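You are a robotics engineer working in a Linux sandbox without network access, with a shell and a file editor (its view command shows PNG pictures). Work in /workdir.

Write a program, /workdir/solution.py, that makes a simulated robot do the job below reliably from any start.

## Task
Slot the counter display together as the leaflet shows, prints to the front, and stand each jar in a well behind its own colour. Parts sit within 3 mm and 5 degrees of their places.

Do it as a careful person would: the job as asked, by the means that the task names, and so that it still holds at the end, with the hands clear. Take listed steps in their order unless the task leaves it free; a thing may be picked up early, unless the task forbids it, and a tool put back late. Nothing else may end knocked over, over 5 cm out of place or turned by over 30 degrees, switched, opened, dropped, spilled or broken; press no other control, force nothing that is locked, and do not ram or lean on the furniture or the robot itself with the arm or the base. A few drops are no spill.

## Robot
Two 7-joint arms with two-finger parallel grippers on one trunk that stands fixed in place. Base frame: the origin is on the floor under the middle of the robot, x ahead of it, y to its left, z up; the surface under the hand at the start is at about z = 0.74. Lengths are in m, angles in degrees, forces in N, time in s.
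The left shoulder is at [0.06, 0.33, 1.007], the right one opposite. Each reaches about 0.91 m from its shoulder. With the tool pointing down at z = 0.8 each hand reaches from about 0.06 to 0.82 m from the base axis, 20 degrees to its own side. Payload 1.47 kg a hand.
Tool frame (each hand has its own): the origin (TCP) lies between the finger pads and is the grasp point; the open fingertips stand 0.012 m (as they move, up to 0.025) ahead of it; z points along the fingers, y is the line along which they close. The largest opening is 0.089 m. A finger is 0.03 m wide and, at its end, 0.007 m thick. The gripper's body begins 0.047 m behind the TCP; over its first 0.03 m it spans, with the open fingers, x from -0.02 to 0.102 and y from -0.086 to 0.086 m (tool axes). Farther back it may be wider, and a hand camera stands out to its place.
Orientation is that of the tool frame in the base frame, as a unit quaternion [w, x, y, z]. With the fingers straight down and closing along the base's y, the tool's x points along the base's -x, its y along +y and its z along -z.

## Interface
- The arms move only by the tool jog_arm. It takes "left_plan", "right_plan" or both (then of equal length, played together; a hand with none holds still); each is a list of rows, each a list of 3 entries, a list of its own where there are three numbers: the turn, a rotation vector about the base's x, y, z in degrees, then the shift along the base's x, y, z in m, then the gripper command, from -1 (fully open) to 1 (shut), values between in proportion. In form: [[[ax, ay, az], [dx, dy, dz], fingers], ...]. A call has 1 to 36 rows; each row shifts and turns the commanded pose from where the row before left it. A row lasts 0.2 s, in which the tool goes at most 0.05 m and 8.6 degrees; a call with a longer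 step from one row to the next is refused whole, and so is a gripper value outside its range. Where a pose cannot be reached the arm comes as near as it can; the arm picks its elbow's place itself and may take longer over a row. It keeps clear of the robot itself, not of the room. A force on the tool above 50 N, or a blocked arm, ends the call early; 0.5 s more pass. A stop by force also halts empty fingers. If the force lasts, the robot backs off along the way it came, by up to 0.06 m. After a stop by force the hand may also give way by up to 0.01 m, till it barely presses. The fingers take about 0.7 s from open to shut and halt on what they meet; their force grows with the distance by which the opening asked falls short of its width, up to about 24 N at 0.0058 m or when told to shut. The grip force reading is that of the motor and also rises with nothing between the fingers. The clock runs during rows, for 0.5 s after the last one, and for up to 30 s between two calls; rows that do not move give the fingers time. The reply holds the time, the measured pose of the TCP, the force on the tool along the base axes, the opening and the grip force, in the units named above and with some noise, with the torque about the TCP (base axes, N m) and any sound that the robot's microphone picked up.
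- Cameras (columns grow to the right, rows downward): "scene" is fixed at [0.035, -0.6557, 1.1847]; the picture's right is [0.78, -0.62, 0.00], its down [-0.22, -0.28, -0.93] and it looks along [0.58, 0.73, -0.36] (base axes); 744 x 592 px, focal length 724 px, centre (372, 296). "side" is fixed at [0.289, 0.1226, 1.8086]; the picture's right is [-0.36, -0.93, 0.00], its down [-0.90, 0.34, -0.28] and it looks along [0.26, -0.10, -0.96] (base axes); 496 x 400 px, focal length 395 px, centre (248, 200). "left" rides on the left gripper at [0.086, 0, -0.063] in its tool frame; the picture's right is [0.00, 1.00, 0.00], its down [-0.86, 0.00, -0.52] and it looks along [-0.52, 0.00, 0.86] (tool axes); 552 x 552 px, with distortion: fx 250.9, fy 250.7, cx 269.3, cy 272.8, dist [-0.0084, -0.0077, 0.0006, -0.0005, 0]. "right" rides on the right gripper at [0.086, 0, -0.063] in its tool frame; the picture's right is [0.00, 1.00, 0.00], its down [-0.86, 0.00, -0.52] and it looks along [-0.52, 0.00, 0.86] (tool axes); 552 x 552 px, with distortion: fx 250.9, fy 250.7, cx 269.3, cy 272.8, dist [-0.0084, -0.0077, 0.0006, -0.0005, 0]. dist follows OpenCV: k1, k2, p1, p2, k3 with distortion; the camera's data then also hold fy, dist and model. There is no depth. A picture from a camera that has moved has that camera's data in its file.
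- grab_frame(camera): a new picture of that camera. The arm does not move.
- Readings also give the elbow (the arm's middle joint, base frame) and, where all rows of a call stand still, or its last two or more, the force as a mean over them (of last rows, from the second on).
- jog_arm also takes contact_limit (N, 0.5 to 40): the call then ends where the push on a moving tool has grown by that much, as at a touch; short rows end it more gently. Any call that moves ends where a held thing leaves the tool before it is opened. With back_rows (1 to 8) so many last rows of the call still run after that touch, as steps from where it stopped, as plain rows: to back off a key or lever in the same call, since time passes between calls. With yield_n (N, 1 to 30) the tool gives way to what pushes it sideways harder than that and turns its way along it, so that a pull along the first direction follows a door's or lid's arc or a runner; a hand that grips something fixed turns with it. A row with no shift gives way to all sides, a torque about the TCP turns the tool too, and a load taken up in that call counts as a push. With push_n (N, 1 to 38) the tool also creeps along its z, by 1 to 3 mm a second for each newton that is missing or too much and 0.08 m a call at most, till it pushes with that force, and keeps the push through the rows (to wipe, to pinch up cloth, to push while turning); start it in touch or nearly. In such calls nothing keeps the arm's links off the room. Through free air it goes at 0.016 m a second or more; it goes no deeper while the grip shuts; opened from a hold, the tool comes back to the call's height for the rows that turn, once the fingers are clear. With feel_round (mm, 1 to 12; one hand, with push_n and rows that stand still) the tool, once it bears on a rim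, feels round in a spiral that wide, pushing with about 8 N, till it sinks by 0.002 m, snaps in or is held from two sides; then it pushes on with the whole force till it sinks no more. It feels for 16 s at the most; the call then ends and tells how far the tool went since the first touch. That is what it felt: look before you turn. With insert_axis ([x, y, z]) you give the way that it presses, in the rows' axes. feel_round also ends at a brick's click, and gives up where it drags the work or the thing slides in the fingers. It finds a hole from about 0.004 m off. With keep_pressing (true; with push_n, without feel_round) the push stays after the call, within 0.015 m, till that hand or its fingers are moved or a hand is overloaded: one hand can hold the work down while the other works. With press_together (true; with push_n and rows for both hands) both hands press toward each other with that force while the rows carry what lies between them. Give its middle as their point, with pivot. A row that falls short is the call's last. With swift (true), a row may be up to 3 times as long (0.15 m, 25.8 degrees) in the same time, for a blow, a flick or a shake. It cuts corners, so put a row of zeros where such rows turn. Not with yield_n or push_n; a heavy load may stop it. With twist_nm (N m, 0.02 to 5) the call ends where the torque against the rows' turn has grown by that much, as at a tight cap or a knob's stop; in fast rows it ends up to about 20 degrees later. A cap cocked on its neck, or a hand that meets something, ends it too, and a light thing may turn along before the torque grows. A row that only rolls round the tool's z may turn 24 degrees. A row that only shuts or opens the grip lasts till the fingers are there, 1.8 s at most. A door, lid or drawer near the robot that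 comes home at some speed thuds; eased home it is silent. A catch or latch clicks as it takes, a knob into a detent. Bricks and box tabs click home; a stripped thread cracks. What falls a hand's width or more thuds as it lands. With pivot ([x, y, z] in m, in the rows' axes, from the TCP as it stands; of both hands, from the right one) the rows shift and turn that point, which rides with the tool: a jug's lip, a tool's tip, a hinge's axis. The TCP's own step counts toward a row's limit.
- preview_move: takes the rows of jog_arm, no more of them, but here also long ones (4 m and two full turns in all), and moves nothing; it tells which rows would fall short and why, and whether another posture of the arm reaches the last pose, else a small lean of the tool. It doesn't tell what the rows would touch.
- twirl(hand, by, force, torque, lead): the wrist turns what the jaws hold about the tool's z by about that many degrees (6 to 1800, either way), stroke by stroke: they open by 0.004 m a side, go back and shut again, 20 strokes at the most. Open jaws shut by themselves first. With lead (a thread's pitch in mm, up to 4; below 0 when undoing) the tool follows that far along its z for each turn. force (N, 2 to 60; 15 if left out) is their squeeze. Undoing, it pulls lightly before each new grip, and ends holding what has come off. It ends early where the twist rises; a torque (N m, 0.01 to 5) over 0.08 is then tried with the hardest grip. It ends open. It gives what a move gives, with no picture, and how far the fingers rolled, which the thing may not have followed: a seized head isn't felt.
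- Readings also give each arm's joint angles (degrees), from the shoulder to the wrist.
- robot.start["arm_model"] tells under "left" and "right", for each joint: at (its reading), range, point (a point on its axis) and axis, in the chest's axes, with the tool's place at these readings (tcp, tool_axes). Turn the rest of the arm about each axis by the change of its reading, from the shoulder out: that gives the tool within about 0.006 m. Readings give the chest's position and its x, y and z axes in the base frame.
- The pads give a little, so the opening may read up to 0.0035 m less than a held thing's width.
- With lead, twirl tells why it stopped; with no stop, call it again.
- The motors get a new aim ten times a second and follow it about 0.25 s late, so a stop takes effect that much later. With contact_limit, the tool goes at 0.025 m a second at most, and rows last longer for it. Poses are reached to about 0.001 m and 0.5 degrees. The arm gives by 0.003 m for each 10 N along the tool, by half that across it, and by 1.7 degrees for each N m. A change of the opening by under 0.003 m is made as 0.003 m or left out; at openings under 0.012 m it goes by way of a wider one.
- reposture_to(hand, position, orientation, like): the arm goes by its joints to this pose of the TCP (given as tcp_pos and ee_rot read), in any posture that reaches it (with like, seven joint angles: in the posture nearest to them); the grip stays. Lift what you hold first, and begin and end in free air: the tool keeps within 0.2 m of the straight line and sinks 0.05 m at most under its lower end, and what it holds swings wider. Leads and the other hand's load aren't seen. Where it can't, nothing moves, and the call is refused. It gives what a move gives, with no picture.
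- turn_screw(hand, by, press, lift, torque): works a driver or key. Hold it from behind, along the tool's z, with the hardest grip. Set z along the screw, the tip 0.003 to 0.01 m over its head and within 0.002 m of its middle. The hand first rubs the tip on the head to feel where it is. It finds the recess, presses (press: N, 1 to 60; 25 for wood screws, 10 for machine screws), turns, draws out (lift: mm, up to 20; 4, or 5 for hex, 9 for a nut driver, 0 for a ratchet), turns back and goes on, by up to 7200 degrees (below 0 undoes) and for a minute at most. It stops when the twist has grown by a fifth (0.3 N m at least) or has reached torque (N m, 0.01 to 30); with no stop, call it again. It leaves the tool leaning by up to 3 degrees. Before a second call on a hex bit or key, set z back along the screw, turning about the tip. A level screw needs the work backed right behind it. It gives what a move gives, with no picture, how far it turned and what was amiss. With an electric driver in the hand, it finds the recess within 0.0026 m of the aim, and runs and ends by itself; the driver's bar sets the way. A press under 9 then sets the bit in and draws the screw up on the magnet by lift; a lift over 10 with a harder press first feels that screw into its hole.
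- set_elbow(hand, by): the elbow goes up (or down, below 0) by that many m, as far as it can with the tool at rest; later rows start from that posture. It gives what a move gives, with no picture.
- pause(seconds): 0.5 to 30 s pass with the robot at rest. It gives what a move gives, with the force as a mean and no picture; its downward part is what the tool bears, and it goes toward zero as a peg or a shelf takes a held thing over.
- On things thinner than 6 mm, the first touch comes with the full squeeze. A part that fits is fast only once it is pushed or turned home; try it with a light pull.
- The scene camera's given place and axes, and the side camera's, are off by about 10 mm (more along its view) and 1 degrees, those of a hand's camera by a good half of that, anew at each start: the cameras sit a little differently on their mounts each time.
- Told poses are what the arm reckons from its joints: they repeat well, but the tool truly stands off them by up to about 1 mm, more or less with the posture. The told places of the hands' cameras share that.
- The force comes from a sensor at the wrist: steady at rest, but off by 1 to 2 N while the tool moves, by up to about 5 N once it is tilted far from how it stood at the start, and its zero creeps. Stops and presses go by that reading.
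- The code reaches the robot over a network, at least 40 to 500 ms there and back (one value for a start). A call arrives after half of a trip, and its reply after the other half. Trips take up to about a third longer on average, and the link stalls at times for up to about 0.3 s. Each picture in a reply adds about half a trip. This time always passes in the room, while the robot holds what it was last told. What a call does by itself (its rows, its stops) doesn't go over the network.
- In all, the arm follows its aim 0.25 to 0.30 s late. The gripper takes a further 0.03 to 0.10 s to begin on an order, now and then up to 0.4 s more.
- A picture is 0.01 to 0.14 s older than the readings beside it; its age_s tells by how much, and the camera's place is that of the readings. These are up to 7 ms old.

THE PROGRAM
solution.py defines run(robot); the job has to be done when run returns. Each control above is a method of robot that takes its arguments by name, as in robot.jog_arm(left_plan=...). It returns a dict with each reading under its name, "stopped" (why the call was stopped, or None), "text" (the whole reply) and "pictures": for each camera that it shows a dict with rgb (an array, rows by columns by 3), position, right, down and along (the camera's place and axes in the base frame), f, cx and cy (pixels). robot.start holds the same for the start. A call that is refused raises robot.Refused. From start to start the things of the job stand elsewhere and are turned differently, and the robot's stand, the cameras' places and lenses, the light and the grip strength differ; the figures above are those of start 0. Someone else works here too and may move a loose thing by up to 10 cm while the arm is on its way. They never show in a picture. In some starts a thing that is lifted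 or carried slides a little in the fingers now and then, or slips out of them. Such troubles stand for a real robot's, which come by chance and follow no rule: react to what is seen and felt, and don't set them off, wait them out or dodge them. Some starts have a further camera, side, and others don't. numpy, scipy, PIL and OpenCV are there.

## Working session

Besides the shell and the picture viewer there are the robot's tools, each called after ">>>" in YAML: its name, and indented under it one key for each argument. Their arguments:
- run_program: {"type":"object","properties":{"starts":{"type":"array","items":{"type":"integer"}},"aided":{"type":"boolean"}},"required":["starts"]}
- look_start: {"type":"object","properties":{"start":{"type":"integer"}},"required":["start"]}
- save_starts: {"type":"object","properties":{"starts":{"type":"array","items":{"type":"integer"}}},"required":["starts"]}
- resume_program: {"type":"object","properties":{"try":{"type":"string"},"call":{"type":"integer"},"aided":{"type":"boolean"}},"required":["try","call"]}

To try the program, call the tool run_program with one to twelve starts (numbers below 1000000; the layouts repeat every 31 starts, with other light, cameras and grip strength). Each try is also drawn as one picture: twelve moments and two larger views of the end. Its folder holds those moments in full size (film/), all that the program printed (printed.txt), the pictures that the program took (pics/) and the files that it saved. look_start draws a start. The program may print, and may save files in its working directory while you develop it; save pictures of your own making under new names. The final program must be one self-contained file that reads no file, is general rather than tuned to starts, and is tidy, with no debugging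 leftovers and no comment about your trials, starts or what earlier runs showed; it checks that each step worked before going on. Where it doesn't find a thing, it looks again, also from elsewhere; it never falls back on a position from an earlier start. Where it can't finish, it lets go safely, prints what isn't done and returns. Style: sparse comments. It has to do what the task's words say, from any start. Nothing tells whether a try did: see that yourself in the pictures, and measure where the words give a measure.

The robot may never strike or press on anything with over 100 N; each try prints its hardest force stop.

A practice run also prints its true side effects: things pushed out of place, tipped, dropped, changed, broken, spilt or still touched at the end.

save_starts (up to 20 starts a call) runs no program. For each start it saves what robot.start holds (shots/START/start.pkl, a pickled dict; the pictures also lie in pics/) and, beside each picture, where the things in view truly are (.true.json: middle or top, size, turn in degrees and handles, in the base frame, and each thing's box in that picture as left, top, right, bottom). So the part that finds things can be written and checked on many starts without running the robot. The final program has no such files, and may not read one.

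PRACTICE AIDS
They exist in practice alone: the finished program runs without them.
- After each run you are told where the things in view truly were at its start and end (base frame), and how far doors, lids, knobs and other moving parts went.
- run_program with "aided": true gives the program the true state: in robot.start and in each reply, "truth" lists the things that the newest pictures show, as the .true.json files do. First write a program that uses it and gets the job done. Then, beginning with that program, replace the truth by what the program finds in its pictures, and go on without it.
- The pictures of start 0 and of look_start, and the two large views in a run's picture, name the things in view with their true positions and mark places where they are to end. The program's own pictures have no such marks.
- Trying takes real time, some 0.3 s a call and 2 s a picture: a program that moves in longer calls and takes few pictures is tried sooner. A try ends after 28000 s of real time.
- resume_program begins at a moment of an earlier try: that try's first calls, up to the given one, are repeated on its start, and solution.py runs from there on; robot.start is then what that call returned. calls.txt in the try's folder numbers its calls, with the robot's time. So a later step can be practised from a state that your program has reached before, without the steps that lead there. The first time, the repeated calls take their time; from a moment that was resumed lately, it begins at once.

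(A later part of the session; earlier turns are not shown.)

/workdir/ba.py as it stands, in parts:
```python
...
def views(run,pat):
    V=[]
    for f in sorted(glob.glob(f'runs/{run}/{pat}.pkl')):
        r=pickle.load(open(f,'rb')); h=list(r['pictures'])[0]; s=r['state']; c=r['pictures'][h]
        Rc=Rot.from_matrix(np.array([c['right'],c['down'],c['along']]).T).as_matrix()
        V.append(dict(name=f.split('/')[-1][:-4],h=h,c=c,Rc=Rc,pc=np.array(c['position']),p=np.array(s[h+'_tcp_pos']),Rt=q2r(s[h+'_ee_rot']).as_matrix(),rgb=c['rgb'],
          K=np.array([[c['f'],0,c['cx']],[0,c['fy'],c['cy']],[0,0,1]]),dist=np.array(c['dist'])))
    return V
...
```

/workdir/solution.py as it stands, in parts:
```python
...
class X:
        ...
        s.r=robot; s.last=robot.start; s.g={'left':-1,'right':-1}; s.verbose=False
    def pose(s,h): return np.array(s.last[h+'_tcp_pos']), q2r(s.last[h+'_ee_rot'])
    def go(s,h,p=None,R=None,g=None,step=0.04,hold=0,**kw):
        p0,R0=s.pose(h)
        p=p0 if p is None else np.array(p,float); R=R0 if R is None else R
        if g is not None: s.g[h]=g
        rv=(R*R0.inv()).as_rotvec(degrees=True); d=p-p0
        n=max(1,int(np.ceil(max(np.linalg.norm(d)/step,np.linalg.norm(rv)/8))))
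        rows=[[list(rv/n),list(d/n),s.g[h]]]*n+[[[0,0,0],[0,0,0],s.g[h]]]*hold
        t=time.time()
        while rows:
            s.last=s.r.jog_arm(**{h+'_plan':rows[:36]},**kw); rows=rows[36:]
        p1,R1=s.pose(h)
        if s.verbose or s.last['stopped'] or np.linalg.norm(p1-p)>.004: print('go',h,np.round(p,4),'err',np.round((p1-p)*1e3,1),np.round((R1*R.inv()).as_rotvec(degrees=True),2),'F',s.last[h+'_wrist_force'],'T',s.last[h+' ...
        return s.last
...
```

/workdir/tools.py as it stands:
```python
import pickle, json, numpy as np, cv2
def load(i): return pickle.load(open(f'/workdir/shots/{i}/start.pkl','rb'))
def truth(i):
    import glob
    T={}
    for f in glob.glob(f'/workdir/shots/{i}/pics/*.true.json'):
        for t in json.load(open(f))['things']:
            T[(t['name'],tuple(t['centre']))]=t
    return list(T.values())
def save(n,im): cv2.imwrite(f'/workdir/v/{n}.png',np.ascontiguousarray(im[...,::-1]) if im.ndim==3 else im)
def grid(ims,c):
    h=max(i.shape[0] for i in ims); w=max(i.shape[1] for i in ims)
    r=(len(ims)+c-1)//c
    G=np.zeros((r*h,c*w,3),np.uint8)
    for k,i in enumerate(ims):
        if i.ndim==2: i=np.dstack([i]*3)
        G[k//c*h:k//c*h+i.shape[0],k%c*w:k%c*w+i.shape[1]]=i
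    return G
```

View /workdir/v/c.png

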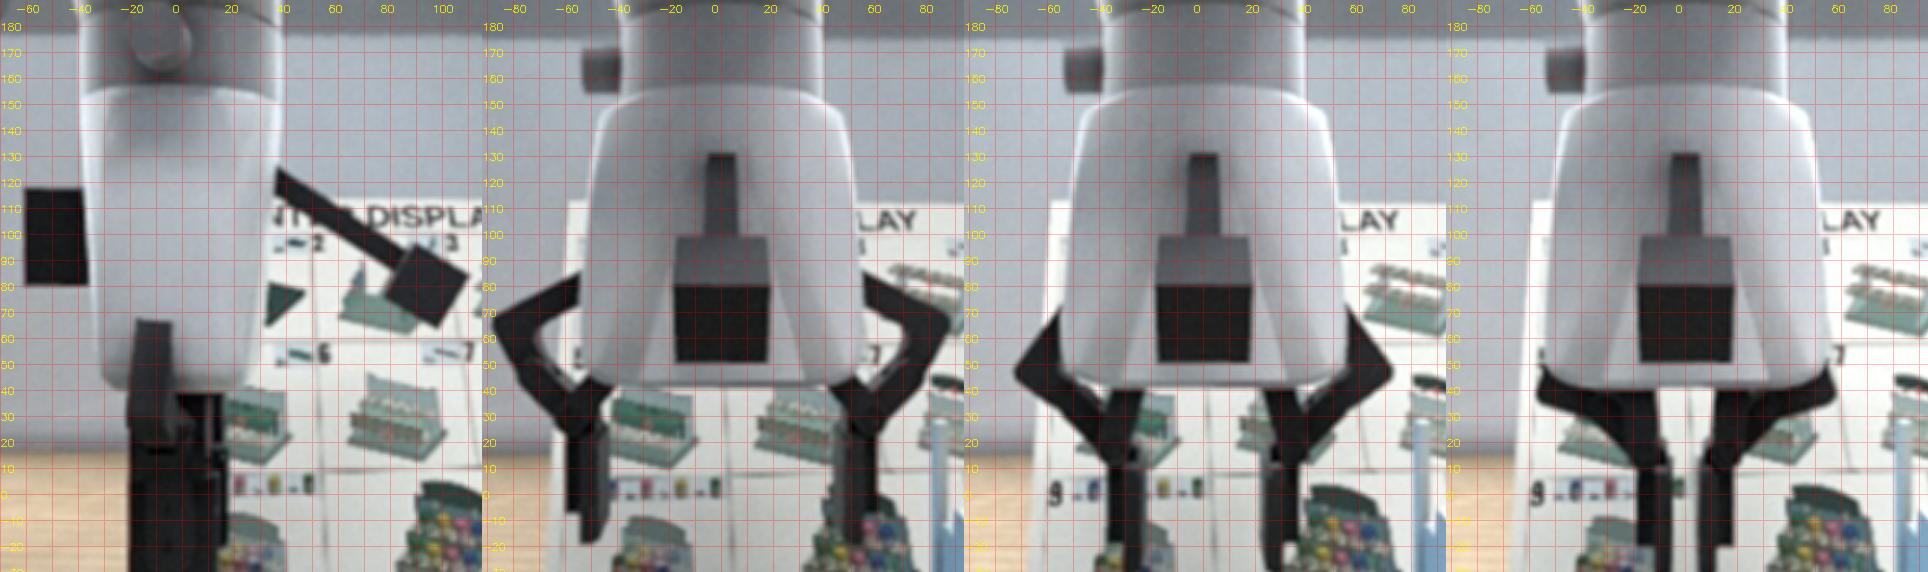

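View /workdir/v/b.png

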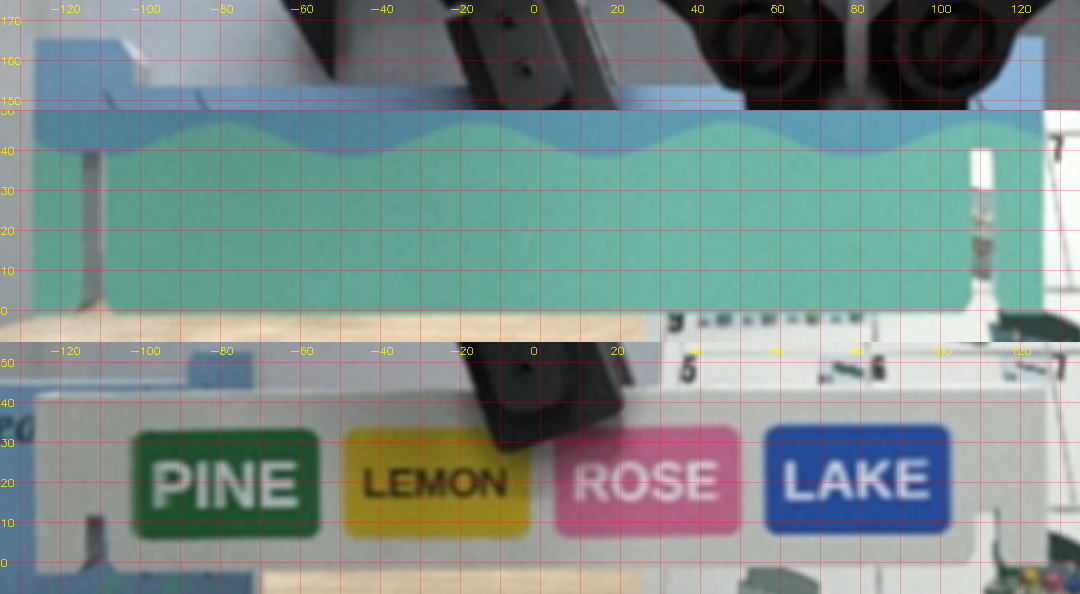

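```bash
cd /workdir
mkdir -p src; cat > src/a_shapes.py <<'E'
"""Slots the counter display together and stocks it. Lengths are in mm, angles in degrees."""
import itertools

import cv2
import numpy as np
from scipy.spatial.transform import Rotation

X, Y, Z = np.eye(3)
DARK, PRINT, WHITE, TOP = range(4)
HUES = {"pine": 138, "lemon": 50, "rose": 330, "lake": 222}
BASE_THICK, GROOVE_DEPTH, SPAN = 20.0, 14.0, 110.0
DECK_THICK, WELL_DEPTH, WELLS = 15.0, 11.0, (78.0, 26.0, -26.0, -78.0)
JAR_RADIUS, JAR_HEIGHT, CAP_HEIGHT = 18.0, 57.0, 13.0


class Trouble(Exception):
    """A step did not work out."""


def pose(p=(0, 0, 0), turn=(0, 0, 0)):
    T = np.eye(4)
    T[:3, :3] = cv2.Rodrigues(np.radians(np.array(turn, float)))[0]
    T[:3, 3] = p
    return T


def inv(T):
    return np.linalg.inv(T)


def apply(T, points):
    return np.asarray(points, float) @ T[:3, :3].T + T[:3, 3]


def shifted(T, d):
    return pose(d) @ T


def turn_of(R):
    return Rotation.from_matrix(R[:3, :3]).as_rotvec(degrees=True)


def offset(A, B):
    """Shift and turn, in A's axes, that lead from A to B."""
    D = inv(A) @ B
    return np.r_[D[:3, 3], turn_of(D)]


def unit(v):
    return v / np.maximum(np.linalg.norm(v, axis=-1, keepdims=True), 1e-9)


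def box(x, y, z, frame=np.eye(4)):
    lo, hi = np.sort([x, y, z], axis=1).T
    return frame @ pose((lo + hi) / 2), (hi - lo) / 2


def mirrored(half):
    return half + [(-u, v) for u, v in half[::-1]]


def rectangle(u, v, du, dv):
    return [(u - du, v - dv), (u + du, v - dv), (u + du, v + dv), (u - du, v + dv)]


def circle(u, v, r, n=28):
    return [(u + r * np.cos(a), v + r * np.sin(a)) for a in np.arange(n) * 2 * np.pi / n]


def skin(boxes, step):
    """Points on the surfaces of boxes."""
    points = []
    for T, half in boxes:
        axes = [np.linspace(-h, h, int(np.ceil(2 * h / step)) + 1) for h in half]
        grid = np.stack(np.meshgrid(*axes), -1).reshape(-1, 3)
        points.append(apply(T, grid[(np.abs(grid) >= half - 1e-6).any(1)]))
    return np.vstack(points)


class Shape:
    """Edges to look for, each between two faces, and boxes that fill the solid."""

    def __init__(self, boxes):
        self.boxes = boxes
        self.points = skin(boxes, 9)
        self.rows = np.zeros((0, 22))

    def edge(self, a, b, face_a, face_b):
        """A face is (normal, direction into it, tone, width)."""
        length = np.linalg.norm(b - a)
        n = max(2, int(length / 4))
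        faces = np.hstack([*face_a, *face_b])
        rows = [np.r_[a + (b - a) * (k + 0.7) / (n + 0.4), (b - a) / length, faces] for k in range(n)]
        self.rows = np.vstack([self.rows, rows])

    def prism(self, outline, u, v, depth, tones, wall=WHITE, flat=False):
        """The outline runs anticlockwise round the solid in (u, v) and is drawn out along u x v."""
        w = np.cross(u, v)
        corners = [a * u + b * v for a, b in outline]
        thick = depth[1] - depth[0]
        sides = []
        for a, b in zip(corners, corners[1:] + corners[:1]):
            along, length = unit(b - a), np.linalg.norm(b - a)
            normal = np.cross(along, w)
            tone = TOP if wall == WHITE and normal[2] > 0.5 else wall
            sides.append((a, along, normal, tone, length))
            for d, sign, cap in zip(depth, (-1, 1), tones):
                if cap is None or length < 4.5 and len(corners) < 28:
                    continue
                other = (sign * w, normal, wall, 10) if flat else (normal, -sign * w, tone, thick)
                self.edge(a + d * w, b + d * w, (sign * w, -normal, cap, 10), other)
        for (_, t0, n0, tone0, l0), (a, t1, n1, tone1, l1) in zip(sides[-1:] + sides, sides):
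            if not flat and None not in tones and t0 @ t1 < 0.9:
                self.edge(a + depth[0] * w, a + depth[1] * w, (n0, -t0, tone0, l0), (n1, t1, tone1, l1))
        return self


def base_shape():
    shape = Shape([box((-95, 95), (-130, 130), (-BASE_THICK, 0))])
    shape.prism(rectangle(0, 0, 95, 130), X, Y, (-BASE_THICK, 0), (None, PRINT), DARK)
    for y in (SPAN, -SPAN):
        shape.prism(rectangle(0, y, 85.5, 4)[::-1], X, Y, (-GROOVE_DEPTH, 0), (None, PRINT), DARK)
    shape.prism([(-47.5, -11), (-47.5, 11), (-62, 0)], X, Y, (0, 0), (None, TOP), PRINT, flat=True)
    return shape


def side_shape():
    outline = [(-84, 0), (84, 0), (84, 134), (73.5, 134), (71, 131.5), (71, 54), (65, 54), (65, 86.5),
               (62.5, 89), (47, 89), (47, 99), (44, 102), (26, 102), (23, 99), (23, 89), (7.5, 89),
               (5, 86.5), (5, 54), (-1, 54), (-1, 86.5), (-3.5, 89), (-11, 89), (-11, 44), (-26.5, 44),
               (-26.5, 54), (-29.5, 57), (-47.5, 57), (-50.5, 54), (-50.5, 44), (-65, 44), (-67.5, 41.5),
               (-67.5, 28.5), (-73.5, 28.5), (-73.5, 41.5), (-76, 44), (-84, 44)]
    columns = [(-84, 84, 28.5), (-84, -73.5, 44), (-67.5, 84, 44), (-50.5, -26.5, 57), (-11, 84, 54),
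               (-11, -1, 89), (5, 65, 89), (23, 47, 102), (71, 84, 134)]
    shape = Shape([box((a, b), (-2.5, 2.5), (0, top)) for a, b, top in columns])
    return shape.prism(outline, X, Z, (-2.5, 2.5), (PRINT, PRINT))


def cross_shape(height, slot, face=PRINT, ear=0):
    half = [(104.5, 0), (107, 2.5), (107, slot), (113, slot), (113, 2.5), (115.5, 0), (125, 0), (125, height + ear)]
    spans = [(-107, 107, 0, height), (-125, 125, slot, height), (113, 125, 0, height), (-125, -113, 0, height)]
    if ear:
        half += [(105, height + ear), (101, height + ear - 4), (101, height)]
        spans += [(101, 125, height, height + ear), (-125, -101, height, height + ear)]
    shape = Shape([box((-2.5, 2.5), (a, b), (lo, hi)) for a, b, lo, hi in spans])
    shape.prism(mirrored(half), Y, Z, (-2.5, 2.5), (face, WHITE))
    if face == WHITE:
        for y in WELLS:
            shape.prism(rectangle(y, 21.5, 23, 13.5)[::-1], Y, Z, (-2.5, -2.5), (WHITE, None), PRINT, flat=True)
    return shape


def arch(y):
    return 91 - 20 * (y / 100) ** 2


def header_shape():
    boxes = [box((-2.5, 2.5), (y - 10, y + 10), (16, arch(abs(y) + 2) - 0.5)) for y in range(-90, 91, 20)]
    boxes += [box((x, 2 * x), (y - 9, y + 9), (0, 26)) for x in (-3, 3) for y in (-61, 61)]
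    outline = [(-100, 16), (100, 16)] + [(y, arch(y)) for y in range(100, -101, -20)]
    shape = Shape(boxes).prism(outline, Y, Z, (-2.5, 2.5), (PRINT, WHITE))
    for y in (-61, 61):
        shape.prism(rectangle(y, 13, 9, 13), Y, Z, (-6, -6), (WHITE, None), PRINT, flat=True)
    return shape


def deck_shape():
    shape = Shape([box((-27, 27), (-125, 125), (0, DECK_THICK))])
    shape.prism(rectangle(0, 0, 27, 125), X, Y, (0, DECK_THICK), (WHITE, TOP))
    for hole in [rectangle(0, y, 12.5, 3) for y in (SPAN, -SPAN)] + [circle(0, y, 19, 14) for y in WELLS]:
        shape.prism(hole[::-1], X, Y, (DECK_THICK, DECK_THICK), (None, TOP), DARK, flat=True)
    return shape


def jar_shape():
    c, s = JAR_RADIUS * np.cos(np.pi / 8), JAR_RADIUS * np.sin(np.pi / 8)
    return Shape([box((-c, c), (-s, s), (0, JAR_HEIGHT), pose(turn=(0, 0, a))) for a in (0, 45, 90, 135)])


def finger_reach(opening):
    """How far the fingertips stand ahead of the TCP."""
    return 24.7 - 13 * (max(0.0, opening - 30) / 59) ** 2


def gripper_boxes(opening):
    """The hand in its tool frame; the camera comes last."""
    tip, gap = finger_reach(opening), opening / 2
    knuckle = np.array([np.interp(opening, (0, 44, 89), v) for v in ((54, 73, 87), (-36, -47, -66))])
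    boxes = [box((-23, 23), (-55, 55), (-43, -70)), box((-32, 32), (-54, 54), (-70, -110)),
             box((-38, 38), (-50, 50), (-110, -175)), box((-42, 42), (-42, 42), (-175, -280)),
             box((-61, -32), (-22, 22), (-80, -118))]
    for s in (1, -1):
        boxes += [box((-16, 16), (s * gap, s * (gap + 7)), (tip, tip - 12)),
                  box((-16, 16), (s * gap, s * (gap + 14)), (tip - 12, tip - 40)),
                  box((-15, 15), (s * (gap + 1), s * (gap + 18)), (tip - 40, -45))]
        joint = np.array([gap + 17, tip - 38])
        d = knuckle - joint
        frame = pose((0, s * joint[0], joint[1]), (np.degrees(np.arctan2(d[1], s * d[0])), 0, 0))
        boxes += [box((-8, 8), (0, np.linalg.norm(d)), (0, -12 * s), frame),
                  box((-8, 8), (s * 40, s * knuckle[0]), (knuckle[1], knuckle[1] - 10))]
    return boxes + [box((-14, 14), (-14, 14), (2, -26), pose((86, 0, -63), (0, -31, 0)))]


SHAPES = {"base": base_shape(), "side": side_shape(), "deck": deck_shape(), "header": header_shape(),
          "back": cross_shape(153.5, 40, ear=11.5), "riser": cross_shape(89, 40),
          "front": cross_shape(44, 14.5, WHITE), "jar": jar_shape()}


class Thing:
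    def __init__(self, kind, T, colour=None):
        self.kind, self.T, self.colour = kind, T, colour
        self.shape = SHAPES[kind]
        self.placed = False

    def boxes(self):
        return [(self.T @ T, half) for T, half in self.shape.boxes]
E
cat > src/b_vision.py <<'E'


NOMINAL_MOUNT = pose((86, 0, -63), (0, -31.1, 0)) @ pose(turn=(0, 0, 90))


def hidden(points, eye, boxes):
    """Whether a box stands between each point and the eye."""
    out = np.zeros(len(points), bool)
    for T, half in boxes:
        o = (eye - T[:3, 3]) @ T[:3, :3]
        d = (points - eye) @ T[:3, :3] + 1e-9
        a, b = (-half - o) / d, (half - o) / d
        enter, leave = np.minimum(a, b).max(1), np.maximum(a, b).min(1)
        out |= (enter < leave) & (enter < 1) & (leave > 0)
    return out


def sample(image, px):
    m = px.reshape(-1, 2).astype(np.float32)
    n = len(m)
    m = np.vstack([m, np.zeros((-n % 512 or 512, 2), np.float32)]).reshape(-1, 512, 2)
    values = cv2.remap(image, m[..., 0], m[..., 1], cv2.INTER_LINEAR, borderMode=cv2.BORDER_REPLICATE)
    return values.reshape(-1, *image.shape[2:])[:n].reshape(px.shape[:-1] + image.shape[2:])


def hue_match(rgb, colour):
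    """Chroma where the hue is that of the colour, else zero."""
    hsv = cv2.cvtColor(rgb.astype(np.float32), cv2.COLOR_RGB2HSV)
    away = np.abs((hsv[..., 0] - HUES[colour] + 180) % 360 - 180)
    return np.clip((34 - away) / 16, 0, 1) * hsv[..., 1] * hsv[..., 2]


class View:
    """A hand camera's picture. `hands` are boxes of the grippers that may stand in it."""

    def __init__(self, picture, tool, mount, hands):
        self.tool, self.mount, self.hands = tool, mount, hands
        self.error = np.eye(4)
        self.f = np.array([picture["f"], picture.get("fy", picture["f"])])
        self.centre = np.array([picture["cx"], picture["cy"]]) - 0.5
        self.dist = picture.get("dist", np.zeros(5))
        rgb = cv2.GaussianBlur(picture["rgb"].astype(np.float32), (0, 0), 0.6)
        self.rgb = rgb * (220 / max(60.0, np.percentile(rgb.mean(2), 99)))
        self.size = np.array(rgb.shape[1::-1])
        self.layers = {}

    @property
    def camera(self):
        return self.tool @ self.error @ self.mount.T

    def layer(self, name):
        if name not in self.layers:
            r, g, b = cv2.split(self.rgb)
            if name == "white":
                self.layers[name] = self.rgb.min(2)
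            elif name == "teal":
                self.layers[name] = 0.7 * g + 0.3 * b - r
            elif name == "bright":
                self.layers[name] = g
            else:
                self.layers[name] = hue_match(self.rgb, name)
        return self.layers[name]

    def project(self, points):
        P = apply(inv(self.camera), points)
        x, y = np.moveaxis(np.clip(P[..., :2] / np.maximum(P[..., 2:], 1), -2, 2), -1, 0)
        k1, k2, p1, p2, k3 = self.dist
        r = x * x + y * y
        s = 1 + r * (k1 + r * (k2 + r * k3))
        bent = np.stack([x * s + 2 * p1 * x * y + p2 * (r + 2 * x * x),
                         y * s + 2 * p2 * x * y + p1 * (r + 2 * y * y)], -1)
        return np.where(P[..., 2:] > 10, bent * self.f + self.centre, -1e3)

    def inside(self, px, margin=4):
        return ((px > margin) & (px < self.size - 1 - margin)).all(-1)

    def on_plane(self, px, z):
        K = np.array([[self.f[0], 0, self.centre[0]], [0, self.f[1], self.centre[1]], [0, 0, 1]])
        n = cv2.undistortPoints(np.array(px, float).reshape(-1, 1, 2), K, np.array(self.dist))[:, 0]
        rays = np.c_[n, np.ones(len(n))] @ self.camera[:3, :3].T
        eye = self.camera[:3, 3]
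        return eye + rays * (z - eye[2]) / rays[:, 2:]


def solid_edges(thing, eye, focal):
    """Edge points that face the eye: place, tangent, the side on which a layer is higher, that layer, a lift."""
    rows = thing.shape.rows
    P, sight = rows[:, :3], eye - rows[:, :3]
    reach = np.linalg.norm(sight, axis=1)
    across = unit(np.cross(rows[:, 3:6], sight))
    faces = []
    for f in (rows[:, 6:14], rows[:, 14:22]):
        width = np.abs((f[:, 3:6] * across).sum(1)) * f[:, 7] * focal / reach
        faces.append(((f[:, :3] * sight).sum(1) > 0, width > 1.8, f[:, 6]))
    (seen_a, wide_a, tone_a), (seen_b, wide_b, tone_b) = faces
    both = seen_a & seen_b
    use_a = np.where(both, tone_a > tone_b, seen_a)
    face = np.where(use_a[:, None], rows[:, 6:14], rows[:, 14:22])
    keep = np.where(both, wide_a & wide_b & (tone_a != tone_b), seen_a & wide_a | seen_b & wide_b)
    keep &= (face[:, 6] > DARK) & (face[:, 2] > -0.5)
    layer = np.where(face[:, 6] >= WHITE, "white", np.where(both, "bright", "teal"))
    return P[keep], rows[keep, 3:6], face[keep, 3:6], layer[keep], (face[:, 3:6] * 0.6 + face[:, :3] * 0.3)[keep]


def jar_edges(thing, eye):
    bearing, reach = np.arctan2(eye[1], eye[0]), max(np.hypot(*eye[:2]), JAR_RADIUS + 0.01)
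    limb = np.arccos(JAR_RADIUS / reach)
    rows = []
    for a in np.linspace(-np.pi, np.pi, 48, endpoint=False):
        out = np.array([np.cos(bearing + a), np.sin(bearing + a), 0])
        near, above = abs(a) < limb, eye[2] > JAR_HEIGHT
        if near != above:
            rows.append((JAR_RADIUS * out + JAR_HEIGHT * Z, np.cross(Z, out), -out if above else -Z, thing.colour, out))
        if abs(a) < limb - 0.3:
            rows.append((JAR_RADIUS * out + (JAR_HEIGHT - CAP_HEIGHT) * Z, np.cross(Z, out), Z, thing.colour, out))
    for a in (limb, -limb) if limb > 0.6 else ():
        out = np.array([np.cos(bearing + a), np.sin(bearing + a), 0])
        for z in np.arange(6, JAR_HEIGHT - 1, 2.0):
            if z > JAR_HEIGHT - CAP_HEIGHT + 1 or z < 12:
                rows.append((JAR_RADIUS * out + z * Z, Z, -out, thing.colour, out))
            elif 15 < z < 38:
                rows.append((JAR_RADIUS * out + z * Z, Z, -out, "white", out))
    if not rows:
        return np.zeros((0, 3)), np.zeros((0, 3)), np.zeros((0, 3)), np.array([], str), np.zeros((0, 3))
    return tuple(np.array(column) for column in zip(*rows))


class Edges:
    """The edge points of a thing that a view should show."""

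    def __init__(self, view, thing, things):
        self.view, self.thing = view, thing
        eye = view.camera[:3, 3]
        local = apply(inv(thing.T), eye)
        P, along, high, layer, lift = (jar_edges(thing, local) if thing.kind == "jar"
                                       else solid_edges(thing, local, view.f[0]))
        px = view.project(apply(thing.T, P))
        keep = view.inside(px)
        blockers = view.hands + [b for t in {thing, *things} for b in t.boxes()]
        keep[keep] = ~hidden(apply(thing.T, (P + lift)[keep]), eye, blockers)
        px = px[keep]
        self.P, self.layer = P[keep], layer[keep]
        tangent = unit(view.project(apply(thing.T, self.P + 0.1 * along[keep])) - px)
        normal = tangent[:, ::-1] * (1, -1)
        side = view.project(apply(thing.T, self.P + 0.1 * high[keep])) - px
        self.normal = normal * np.sign((normal * side).sum(1))[:, None]

    def read(self, px):
        """The layers at pixels px[..., point, 2]."""
        values = np.zeros(px.shape[:-1], np.float32)
        for name in set(self.layer):
            values[..., self.layer == name] = sample(self.view.layer(name), px[..., self.layer == name, :])
        return values

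    def scores(self, poses, width, count=150):
        """How well the edges show for each pose, from -0.5 to 1."""
        pick = np.unique(np.linspace(0, len(self.P) - 1, count).astype(int))
        px = self.view.project(np.einsum("kij,nj->kni", poses[:, :3, :3], self.P[pick]) + poses[:, None, :3, 3])
        rise = np.zeros(px.shape[:-1], np.float32)
        for name in set(self.layer[pick]):
            these = self.layer[pick] == name
            image = cv2.GaussianBlur(self.view.layer(name), (0, 0), 0.5 * width)
            step = width * self.normal[pick][these]
            rise[:, these] = sample(image, px[:, these] + step) - sample(image, px[:, these] - step)
        return (np.clip(rise / 25, -0.5, 1) * self.view.inside(px)).mean(1)

    def find(self, span):
        """Looks across each edge for the step in its layer."""
        px = self.view.project(apply(self.thing.T, self.P))
        steps = np.arange(-span - 1.5, span + 1.6, 0.5)
        line = px + steps[:, None, None] * self.normal
        beside = self.normal[:, ::-1] * (0.8, -0.8)
        profile = (self.read(line - beside) + self.read(line) + self.read(line + beside)) / 3
        slope, at = profile[4:] - profile[:-4], steps[2:-2]
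        left, mid, right = slope[:-2], slope[1:-1], slope[2:]
        merit = np.where((mid >= left) & (mid > right), np.minimum(mid, 60), 0)
        k = (merit * np.exp(-0.7 * (at[1:-1, None] / span) ** 2)).argmax(0)
        n = np.arange(len(px))
        left, mid, right = left[k, n], mid[k, n], right[k, n]
        shift = at[1:-1][k] + 0.25 * (right - left) / np.maximum(2 * mid - left - right, 1e-3)
        self.weight = np.clip((merit[k, n] - 5) / 12, 0, 1)
        self.found = px + np.where(self.weight > 0, shift, 0)[:, None] * self.normal

    def misses(self):
        return ((self.view.project(apply(self.thing.T, self.P)) - self.found) * self.normal).sum(1)

    def slopes(self, frame):
        """Change of the misses as the points shift and turn with a frame."""
        world = apply(self.thing.T, self.P)
        camera = self.view.camera
        P = apply(inv(camera), world)
        n = self.normal * self.view.f / P[:, 2:]
        pull = np.c_[n, -(n * P[:, :2]).sum(1) / P[:, 2]] @ camera[:3, :3].T @ frame[:3, :3]
        return np.c_[pull, np.radians(np.cross(apply(inv(frame), world), pull))]


class Mount:
    def __init__(self):
        self.T = NOMINAL_MOUNT.copy()


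def fit(views, targets, things, spans=(4, 2.5, 1.5), arm_error=None, mounts=(), priors=None):
    """Moves things, and cameras if asked, till the edges match.

    targets maps each thing to how far it may be off in its own axes (None: it stays).
    Returns for each the share of its edge points that were found, and their number.
    """
    free = [(t, "T", np.array(s, float)) for t, s in targets.items() if s is not None]
    free += [(m, "T", np.array([7, 7, 7, 0.7, 0.7, 0.7])) for m in mounts]
    free += [(v, "error", np.array(arm_error, float)) for v in views if arm_error is not None]
    start = [np.eye(4) if key == "error" else (priors or {}).get(item, item.T) for item, key, _ in free]
    column = {item: slice(6 * i, 6 * i + 6) for i, (item, _, _) in enumerate(free)}
    stiffness = np.hstack([np.maximum(s, 1e-3) ** -2.0 for _, _, s in free] or [[]])
    for span in spans:
        sets = [e for e in (Edges(v, t, things) for v in views for t in targets) if len(e.P)]
        for e in sets:
            e.find(span)
        for _ in range(4 if free else 0):
            H = np.diag(stiffness)
            g = stiffness * np.hstack([offset(T, getattr(item, key)) for T, (item, key, _) in zip(start, free)])
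            for e in sets:
                J = np.zeros((len(e.P), len(g)))
                for item, frame, sign in ((e.thing, e.thing.T, 1), (e.view.mount, e.view.camera, -1),
                                          (e.view, e.view.tool @ e.view.error, -1)):
                    if item in column:
                        J[:, column[item]] = sign * e.slopes(frame)
                r = e.misses()
                w = e.weight / (1 + (r / (0.3 * span)) ** 2) / (0.5 + 0.2 * span) ** 2
                H += J.T @ (J * w[:, None])
                g += J.T @ (w * r)
            step = -np.linalg.solve(H, g)
            for item, key, _ in free:
                d = step[column[item]]
                setattr(item, key, getattr(item, key) @ pose(d[:3], d[3:]))
    result = {}
    for thing in targets:
        hits = np.hstack([(e.weight > 0.2) & (np.abs(e.misses()) < 1) for e in sets if e.thing is thing] or [[]])
        result[thing] = (hits.mean() if len(hits) else 0.0, len(hits))
    return result


def nearby(T, ranges, about=(0, 0, 0)):
    """Poses round T. ranges maps an axis (0-2 shift, 3-5 turn) to (extent, step)."""
    axes = [np.arange(-ranges[i][0], ranges[i][0] + 1e-6, ranges[i][1]) if i in ranges else [0.0] for i in range(6)]
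    d = np.stack(np.meshgrid(*axes), -1).reshape(-1, 6)
    D = np.tile(np.eye(4), (len(d), 1, 1))
    D[:, :3, :3] = Rotation.from_rotvec(d[:, 3:], degrees=True).as_matrix()
    D[:, :3, 3] = d[:, :3]
    return T @ pose(about) @ D @ inv(pose(about))


def search(views, thing, things, poses, width, count=150):
    """Moves the thing to the pose at which its edges show best."""
    sets = [e for e in (Edges(v, thing, things) for v in views) if len(e.P) > 8]
    if not sets:
        return 0.0
    chunks = np.array_split(poses, 1 + len(poses) // 3000)
    total = np.average([np.hstack([e.scores(c, width, count) for c in chunks]) for e in sets], 0,
                       [np.sqrt(len(e.P)) for e in sets])
    thing.T = poses[total.argmax()]
    return total.max()
E
cat > dev.py <<'E'
import sys,glob,pickle
sys.path.insert(0,'/workdir')
from tools import *
exec(''.join(open(f).read() for f in sorted(glob.glob('/workdir/src/[a-e]_*.py'))))
def qpose(p,q):
    T=np.eye(4); T[:3,:3]=Rotation.from_quat([*q[1:],q[0]]).as_matrix(); T[:3,3]=np.array(p)*1e3; return T
def campose(c):
    T=np.eye(4); T[:3,:3]=Rotation.from_matrix(np.array([c['right'],c['down'],c['along']]).T).as_matrix(); T[:3,3]=np.array(c['position'])*1e3; return T
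def oldview(f,mounts,k=1):
    r=pickle.load(open(f,'rb')); h=list(r['pictures'])[0]; s=r['state']; c=r['pictures'][h]
    tool=campose(c)@inv(NOMINAL_MOUNT); tool[:3,3]+=k*(np.array(s[h+'_tcp_pos'])*1e3-tool[:3,3])
    o='left' if h=='right' else 'right'; To=qpose(s[o+'_tcp_pos'],s[o+'_ee_rot'])
    hb=[(tool@T,a) for T,a in gripper_boxes(s[h+'_opening']*1e3)[:-1]]+[(To@T,a) for T,a in gripper_boxes(s[o+'_opening']*1e3)]
    v=View(c,tool,mounts[h],hb); v.name=f.split('/')[-1][:-4]; v.h=h; return v
def draw(v,targets,things,s=2,crop=None,flip=True):
    im=cv2.resize(np.clip(v.rgb,0,255).astype(np.uint8),None,fx=s,fy=s,interpolation=cv2.INTER_CUBIC)
    for t in targets:
        e=Edges(v,t,things)
        if not len(e.P): continue
        e.find(1.5); ok=(e.weight>.2)&(abs(e.misses())<1)
        for p,o in zip(v.project(apply(t.T,e.P)),ok):
            cv2.circle(im,tuple(int(x) for x in ((p+.5)*s-.5)*16),16,(0,255,0) if o else (255,0,0),-1,shift=4)
    if flip: im=im[::-1,::-1]
    if crop: im=im[crop[1]*s:crop[3]*s,crop[0]*s:crop[2]*s]
    return np.ascontiguousarray(im)
np.set_printoptions(precision=2,suppress=True,linewidth=170)
E
cat > t1.py <<'E'
from dev import *
import time
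def scene0():
    return [Thing('base',pose((623,65,769))),Thing('side',pose((623,-107,749))),Thing('side',pose((623,-155,749))),Thing('deck',pose((467,65,749))),Thing('deck',pose((467,350,749))),
     Thing('front',pose((535,350,749))),Thing('header',pose((590,350,749))),Thing('riser',pose((646,350,749))),Thing('back',pose((702,350,749)))]+[Thing('jar',pose((x,y,749)),c) for x,y,c in [(690,-229,'pine'),(540,-300,'lemon'),(470,-140,'rose'),(680,-300,'lake'),(554,-235,'pine'),(610,-300,'lemon'),(610,-220,'rose'),(470,-260,'lake')]]
def mounts0():
    M={'left':Mount(),'right':Mount()}
    M['right'].T=M['right'].T@pose([-1.24,-7.79,-9.84],[-0.02,0.28,-0.31]); M['left'].T=M['left'].T@pose([0.84,-3.15,6.36],[-0.12,0.5,0.2]); return M
if __name__=='__main__':
  for h,k in (('r',0),('r',1),('l',0),('l',1)):
    M=mounts0(); th=scene0(); T0=[t.T.copy() for t in th]; m=M['right' if h=='r' else 'left']
    V=[oldview(f,M,k) for f in sorted(glob.glob(f'runs/004_start0/{h}[0-9][0-9].pkl'))]
    t=time.time(); r=fit(V,{t:[3,3,3,1,1,1] for t in th[:9]},th,(4,3,2,1.5),[1,1,1,.2,.2,.2],[m])
    E=np.array([np.r_[(v.tool@v.error-v.tool)[:3,3],v.tool[:3,:3]@turn_of(v.error)] for v in V])
    print(h,k,'%.1fs'%(time.time()-t),'mount',offset(NOMINAL_MOUNT,m.T),'view err std',E.std(0))
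    if k:
        for t,T in zip(th[:9],T0): print('  ',t.kind,offset(T,t.T),'%.2f %d'%r[t])
        if h=='r': a=draw(V[3],th,th)
        else: save('a',np.hstack([a,draw(V[7],th,th)]))
E
python3 t1.py
```

```text
r 0 4.1s mount [-1.71 -8.4  -8.48  0.01  0.3  -0.32] view err std [0.24 0.26 0.22 0.06 0.09 0.04]
r 1 4.0s mount [-1.56 -8.25 -8.94 -0.    0.3  -0.28] view err std [0.22 0.23 0.28 0.05 0.09 0.04]
   base [-1.36  0.59  0.11  0.03  0.09  0.08] 0.95 5171
   side [-0.15  0.71  0.18  0.03  0.03  0.07] 0.74 3358
   side [-0.05  0.77  0.12  0.06 -0.    0.01] 0.74 2897
   deck [-0.19  0.28  0.77  0.09  0.7   0.05] 0.88 4380
   deck [-0.28 -0.48  1.32  0.07  0.2   0.02] 0.72 1590
   front [-0.4   0.31  0.53  0.13  0.49  0.04] 0.73 645
   header [ 0.18  0.69 -0.23 -0.06  0.01 -0.09] 0.72 511
   riser [-0.38  0.61  0.82  0.26 -0.11  0.09] 0.71 1220
   back [-0.37  0.42  0.14  0.01 -0.    0.02] 0.44 1315
l 0 3.3s mount [ 0.43 -1.68  5.63 -0.06  0.47  0.18] view err std [0.22 0.16 0.15 0.04 0.05 0.03]
l 1 3.5s mount [ 0.37 -2.06  5.82 -0.05  0.47  0.18] view err std [0.18 0.21 0.12 0.04 0.05 0.03]
   base [-1.28  0.44 -0.46  0.07  0.18  0.05] 0.93 3584
   side [-0.17  0.57 -0.22 -0.14 -0.03  0.07] 0.75 847
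   side [-0.04  0.33  0.03 -0.41 -0.19 -0.02] 0.63 410
   deck [-0.18  0.48  0.49 -0.03  0.7   0.06] 0.84 2726
   deck [-0.4  -0.05  0.5   0.04  0.22  0.06] 0.90 3461
   front [-0.43 -0.03  0.16  0.    0.02  0.06] 0.91 2515
   header [ 0.08  0.11 -0.25 -0.22 -0.23 -0.09] 0.80 1487
   riser [-0.41  0.21 -0.29  0.    0.06  0.03] 0.89 2355
   back [-0.4   0.28 -0.9  -0.04  0.07  0.01] 0.82 2058
```

View /workdir/v/a.png

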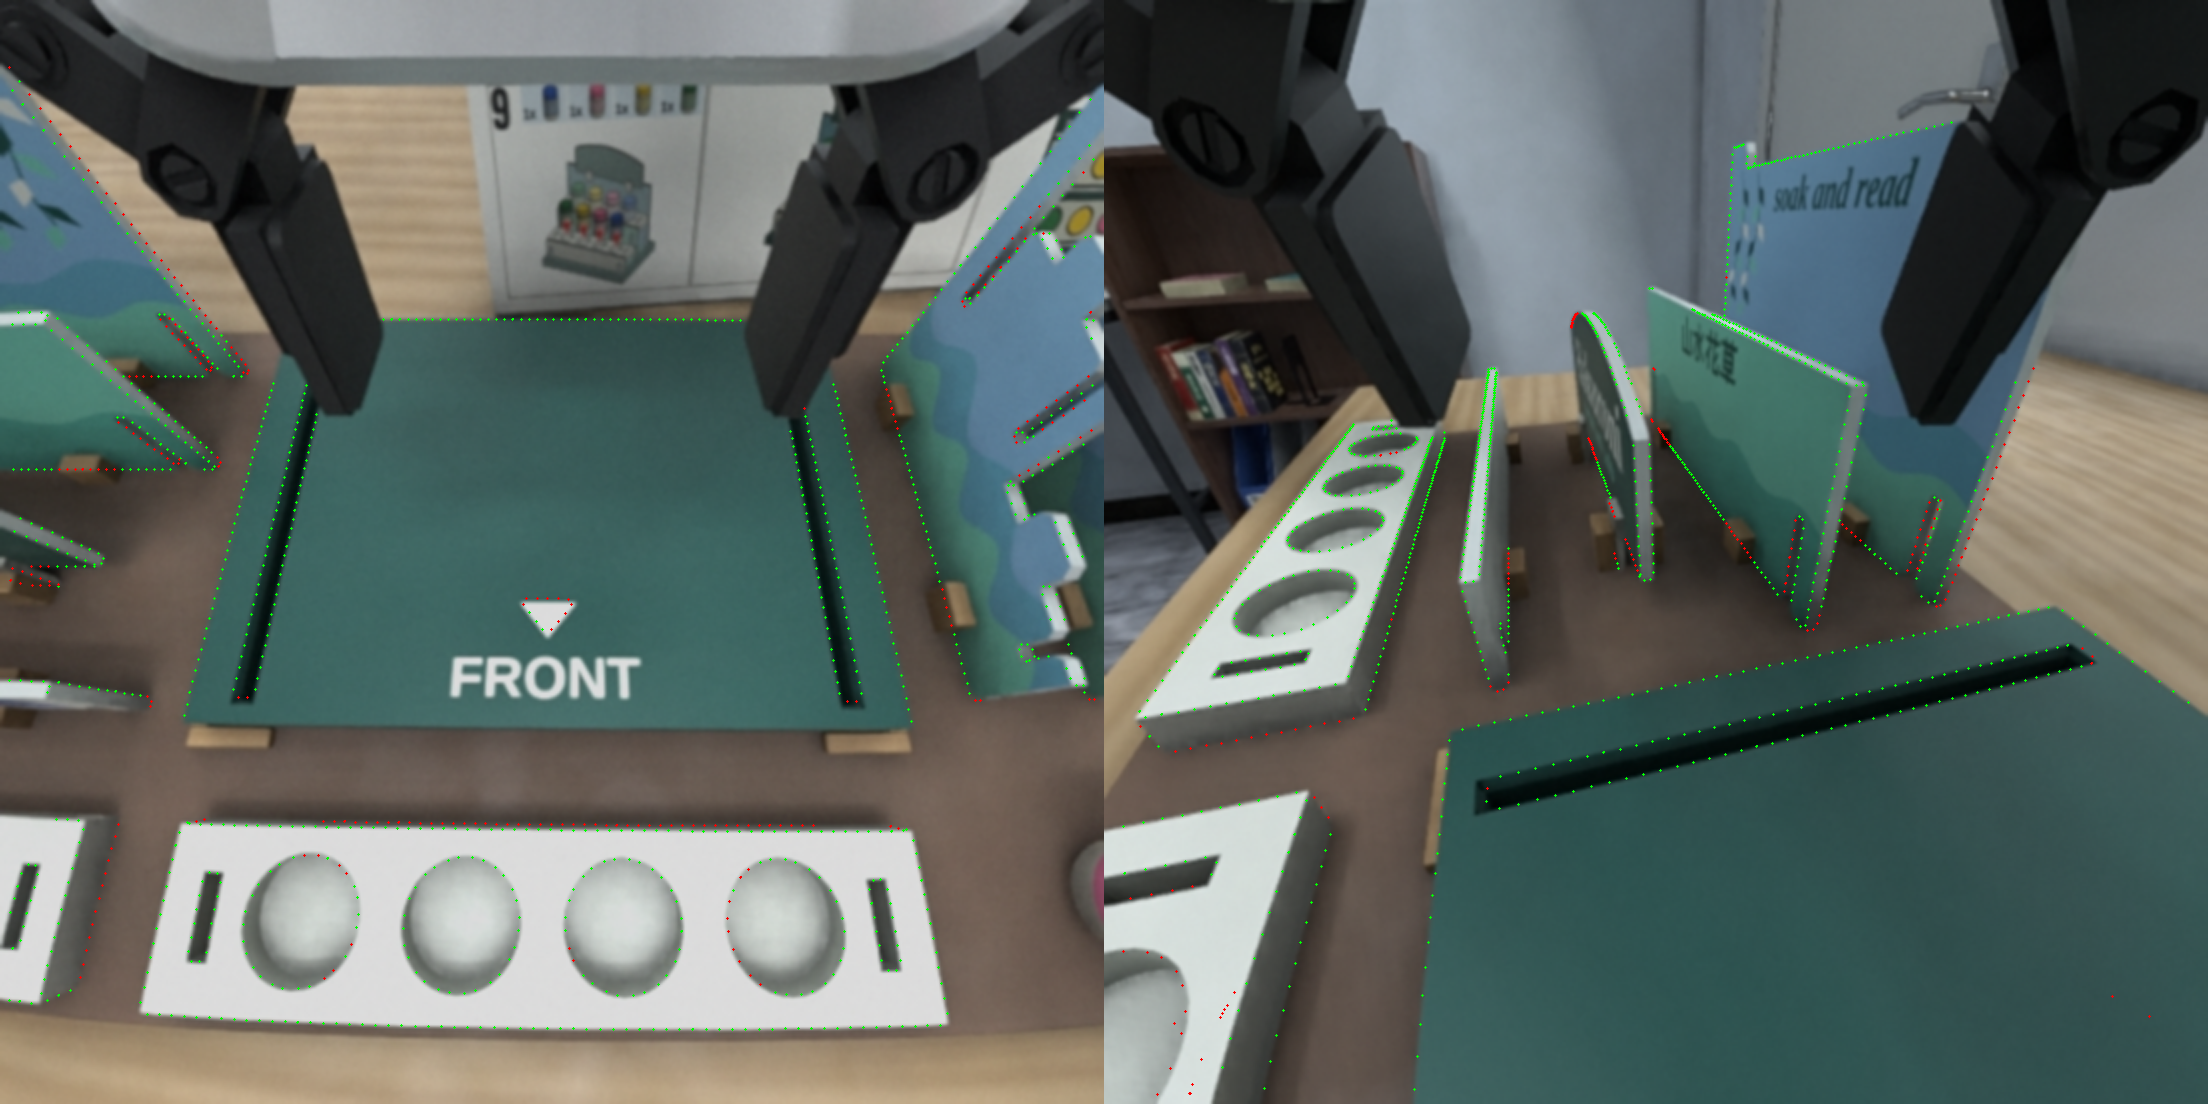

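```bash
cd /workdir; cat > t2.py <<'E'
from t1 import *
import collections
M=mounts0(); th=scene0()
V=[oldview(f,M) for f in sorted(glob.glob('runs/004_start0/[rl][0-9][0-9].pkl')+glob.glob('runs/005_start0/r0[0-9].pkl'))]
fit(V,{t:[3,3,3,1,1,1] for t in th[:9]},th,(4,3,2,1.5),[1,1,1,.2,.2,.2],list(M.values()))
r=fit(V,{t:[3,3,.01,.01,.01,.01] for t in th[9:]},th)
print([(t.colour,t.T[:2,3],'%.2f'%r[t][0]) for t in th[9:]])
def resid(ts,label):
    acc=collections.defaultdict(list)
    for t in ts:
        for v in V:
            e=Edges(v,t,th)
            if not len(e.P): continue
            e.find(2.5); J=e.slopes(t.T)[:,:3]; m=e.misses()
            for P,j,r,w in zip(e.P,J,m,e.weight):
                if w<.5: continue
                if t.kind=='jar':
                    o=unit(P*[1,1,0]); acc[('z',round(P[2]/4)*4)].append([j@o,0,j[2],r]); continue
                row=t.shape.rows[np.abs(t.shape.rows[:,:3]-P).sum(1).argmin()]; tg=row[3:6]
                ax=np.abs(tg).argmax()
                if t.kind=='deck' and abs(P[1])<100 and abs(P[0])<22:
                    c=min(WELLS,key=lambda y:abs(y-P[1])); o=unit((P-[0,c,0])*[1,1,0]); acc[('well',c)].append([j@o,j[1],j[2],r]); continue
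                if abs(tg[ax])<.999: key=('diag',)+tuple(np.round(tg,1))
                else: key=('xyz'[ax],)+tuple(np.round(np.delete(P,ax),1))
                acc[key].append([*j,r])
    out=[]
    for k,a in sorted(acc.items(),key=lambda x:str(x[0])):
        a=np.array(a)
        if len(a)<25: continue
        d=np.zeros(3)
        for _ in range(8):
            w=1/(1+((a[:,3]+a[:,:3]@d)/.5)**2); d=-np.linalg.solve(a[:,:3].T@(a[:,:3]*w[:,None])+np.eye(3)*2,a[:,:3].T@(w*a[:,3]))
        if abs(d).max()>lim.get(label,.35): out.append(' '.join(str(x) for x in k)+':'+','.join('%.1f'%x for x in d))
    print(label,' | '.join(out))
lim={'base':0,'jar':0,'deck':.2}
for k in ('base','side','deck','front','riser','back','header','jar'): resid([t for t in th if t.kind==k],k)
print(th[0].T[:3,3])
E
python3 t2.py
```

```text
[('pine', array([ 689.52, -227.59]), '0.57'), ('lemon', array([ 540.03, -298.99]), '0.80'), ('rose', array([ 470.14, -139.22]), '0.84'), ('lake', array([ 679.54, -298.82]), '0.67'), ('pine', array([ 553.82, -233.88]), '0.67'), ('lemon', array([ 609.89, -298.91]), '0.79'), ('rose', array([ 609.97, -218.91]), '0.85'), ('lake', array([ 470.11, -259.02]), '0.75')]
base diag -0.8 -0.6 0.0:-0.5,0.7,0.1 | diag 0.8 -0.6 0.0:-0.7,-0.9,-0.1 | x -106.0 0.0:-0.2,0.0,-0.1 | x -114.0 0.0:0.3,0.2,0.3 | x -130.0 0.0:-0.2,0.0,0.0 | x 106.0 0.0:0.0,-0.1,0.1 | x 114.0 0.0:-0.1,-0.1,0.2 | x 130.0 0.0:0.0,-0.0,-0.0 | y -47.5 0.0:-1.4,-0.0,0.1 | y -95.0 0.0:0.0,0.3,-0.0 | y 85.5 0.0:-1.2,-0.0,-0.1 | y 95.0 0.0:0.1,-0.0,-0.2
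side x -2.5 0.0:-0.0,0.0,0.4 | x 2.5 28.5:0.0,0.4,-0.4 | x 2.5 44.0:0.0,0.5,0.1 | x 2.5 57.0:-0.0,0.4,0.0 | y -11.0 44.0:0.5,0.0,0.4 | y -50.5 44.0:-0.4,0.0,0.3 | z -11.0 -2.5:0.4,-0.3,-0.0 | z -11.0 2.5:0.5,0.3,0.0 | z -50.5 -2.5:-0.4,-0.2,0.0
deck well -26.0:0.5,0.1,-0.3 | well -78.0:0.5,0.1,-0.2 | well 26.0:0.5,-0.0,-0.3 | well 78.0:0.6,-0.0,-0.3 | x -107.0 15.0:-0.2,0.2,-0.1 | x -113.0 15.0:-0.2,0.1,-0.0 | x -125.0 0.0:0.0,1.7,0.3 | y -12.5 15.0:-0.2,-0.0,-0.2 | y -27.0 0.0:0.0,0.3,0.1 | y -27.0 15.0:-0.1,0.2,-0.1 | z -27.0 -125.0:0.1,0.2,0.0
front y -2.5 0.0:-0.4,-0.0,0.6
riser z -2.5 113.0:0.6,-0.4,-0.0
back y -2.5 0.0:-0.2,-0.0,0.4 | y -2.5 40.0:0.2,0.0,0.4 | z -2.5 -107.0:1.0,-0.6,-0.0 | z 2.5 -125.0:0.0,-0.4,0.0
header y -6.0 0.0:0.7,-0.0,0.3 | y -6.0 26.0:2.1,0.0,1.1 | z -2.5 100.0:-0.1,-0.4,0.0 | z -6.0 -52.0:0.1,0.6,0.0 | z -6.0 -70.0:1.5,-0.6,-0.0
jar z 16:0.3,-0.0,-0.0 | z 20:0.4,-0.0,-0.0 | z 24:0.5,-0.0,-0.1 | z 28:0.5,-0.0,-0.0 | z 32:0.5,-0.0,0.0 | z 36:0.7,-0.0,0.0 | z 44:-0.4,-0.0,-0.6 | z 48:-0.2,-0.0,-0.1 | z 52:-0.2,-0.0,-0.0 | z 56:-0.2,-0.0,-0.5 | z 8:-0.2,-0.0,-0.0
[621.65  65.51 768.99]
```

```bash
cd /workdir; cat >> dev.py <<'E'
def ortho(v,T,a,b,ra,rb,s=8,gain=1,step=5):
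    u=np.arange(ra[0],ra[1],1/s); w=np.arange(rb[1],rb[0],-1/s)
    P=apply(T,u[None,:,None]*np.array(a)+w[:,None,None]*np.array(b))
    m=v.project(P).astype(np.float32); im=np.clip(cv2.remap(v.rgb,m[...,0],m[...,1],cv2.INTER_CUBIC)*gain,0,255).astype(np.uint8)
    for t in range(int(np.ceil(ra[0]/step))*step,int(ra[1]),step):
        x=int((t-ra[0])*s); cv2.line(im,(x,0),(x,12),(255,0,0),1); cv2.putText(im,str(t),(x-10,22),0,.33,(255,255,0)) if t%(2*step)==0 else 0
    for t in range(int(np.ceil(rb[0]/step))*step,int(rb[1]),step):
        y=int((rb[1]-t)*s); cv2.line(im,(0,y),(im.shape[1],y),(255,0,0),1); cv2.putText(im,str(t),(0,y-2),0,.33,(255,255,0))
    return im
E
cat > t3.py <<'E'
from t1 import *
M=mounts0(); th=scene0()
V=[oldview(f,M) for f in sorted(glob.glob('runs/004_start0/[rl][0-9][0-9].pkl')+glob.glob('runs/005_start0/r0[0-9].pkl'))]
fit(V,{t:[3,3,3,1,1,1] for t in th[:9]},th,(4,2,1.5),[1,1,1,.2,.2,.2],list(M.values()))
N={v.name:v for v in V[::-1] if v not in V[-4:]}
ims=[]
for n,y in (('l07',110),('l06',110),('r11',-110),('r03',-110)):
    ims.append(np.vstack([ortho(N[n],th[0].T,[0,-1,0],[1,0,0],(-y-12,-y+12),rb,10,2.2) for rb in((76,98),(-98,-76))]))
ims.append(ortho(N['r03'],th[0].T,[0,-1,0],[1,0,0],(-15,15),(-76,-32),10))
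save('a',np.hstack(ims))
E
python3 t3.py
```

```text
(no output)
```

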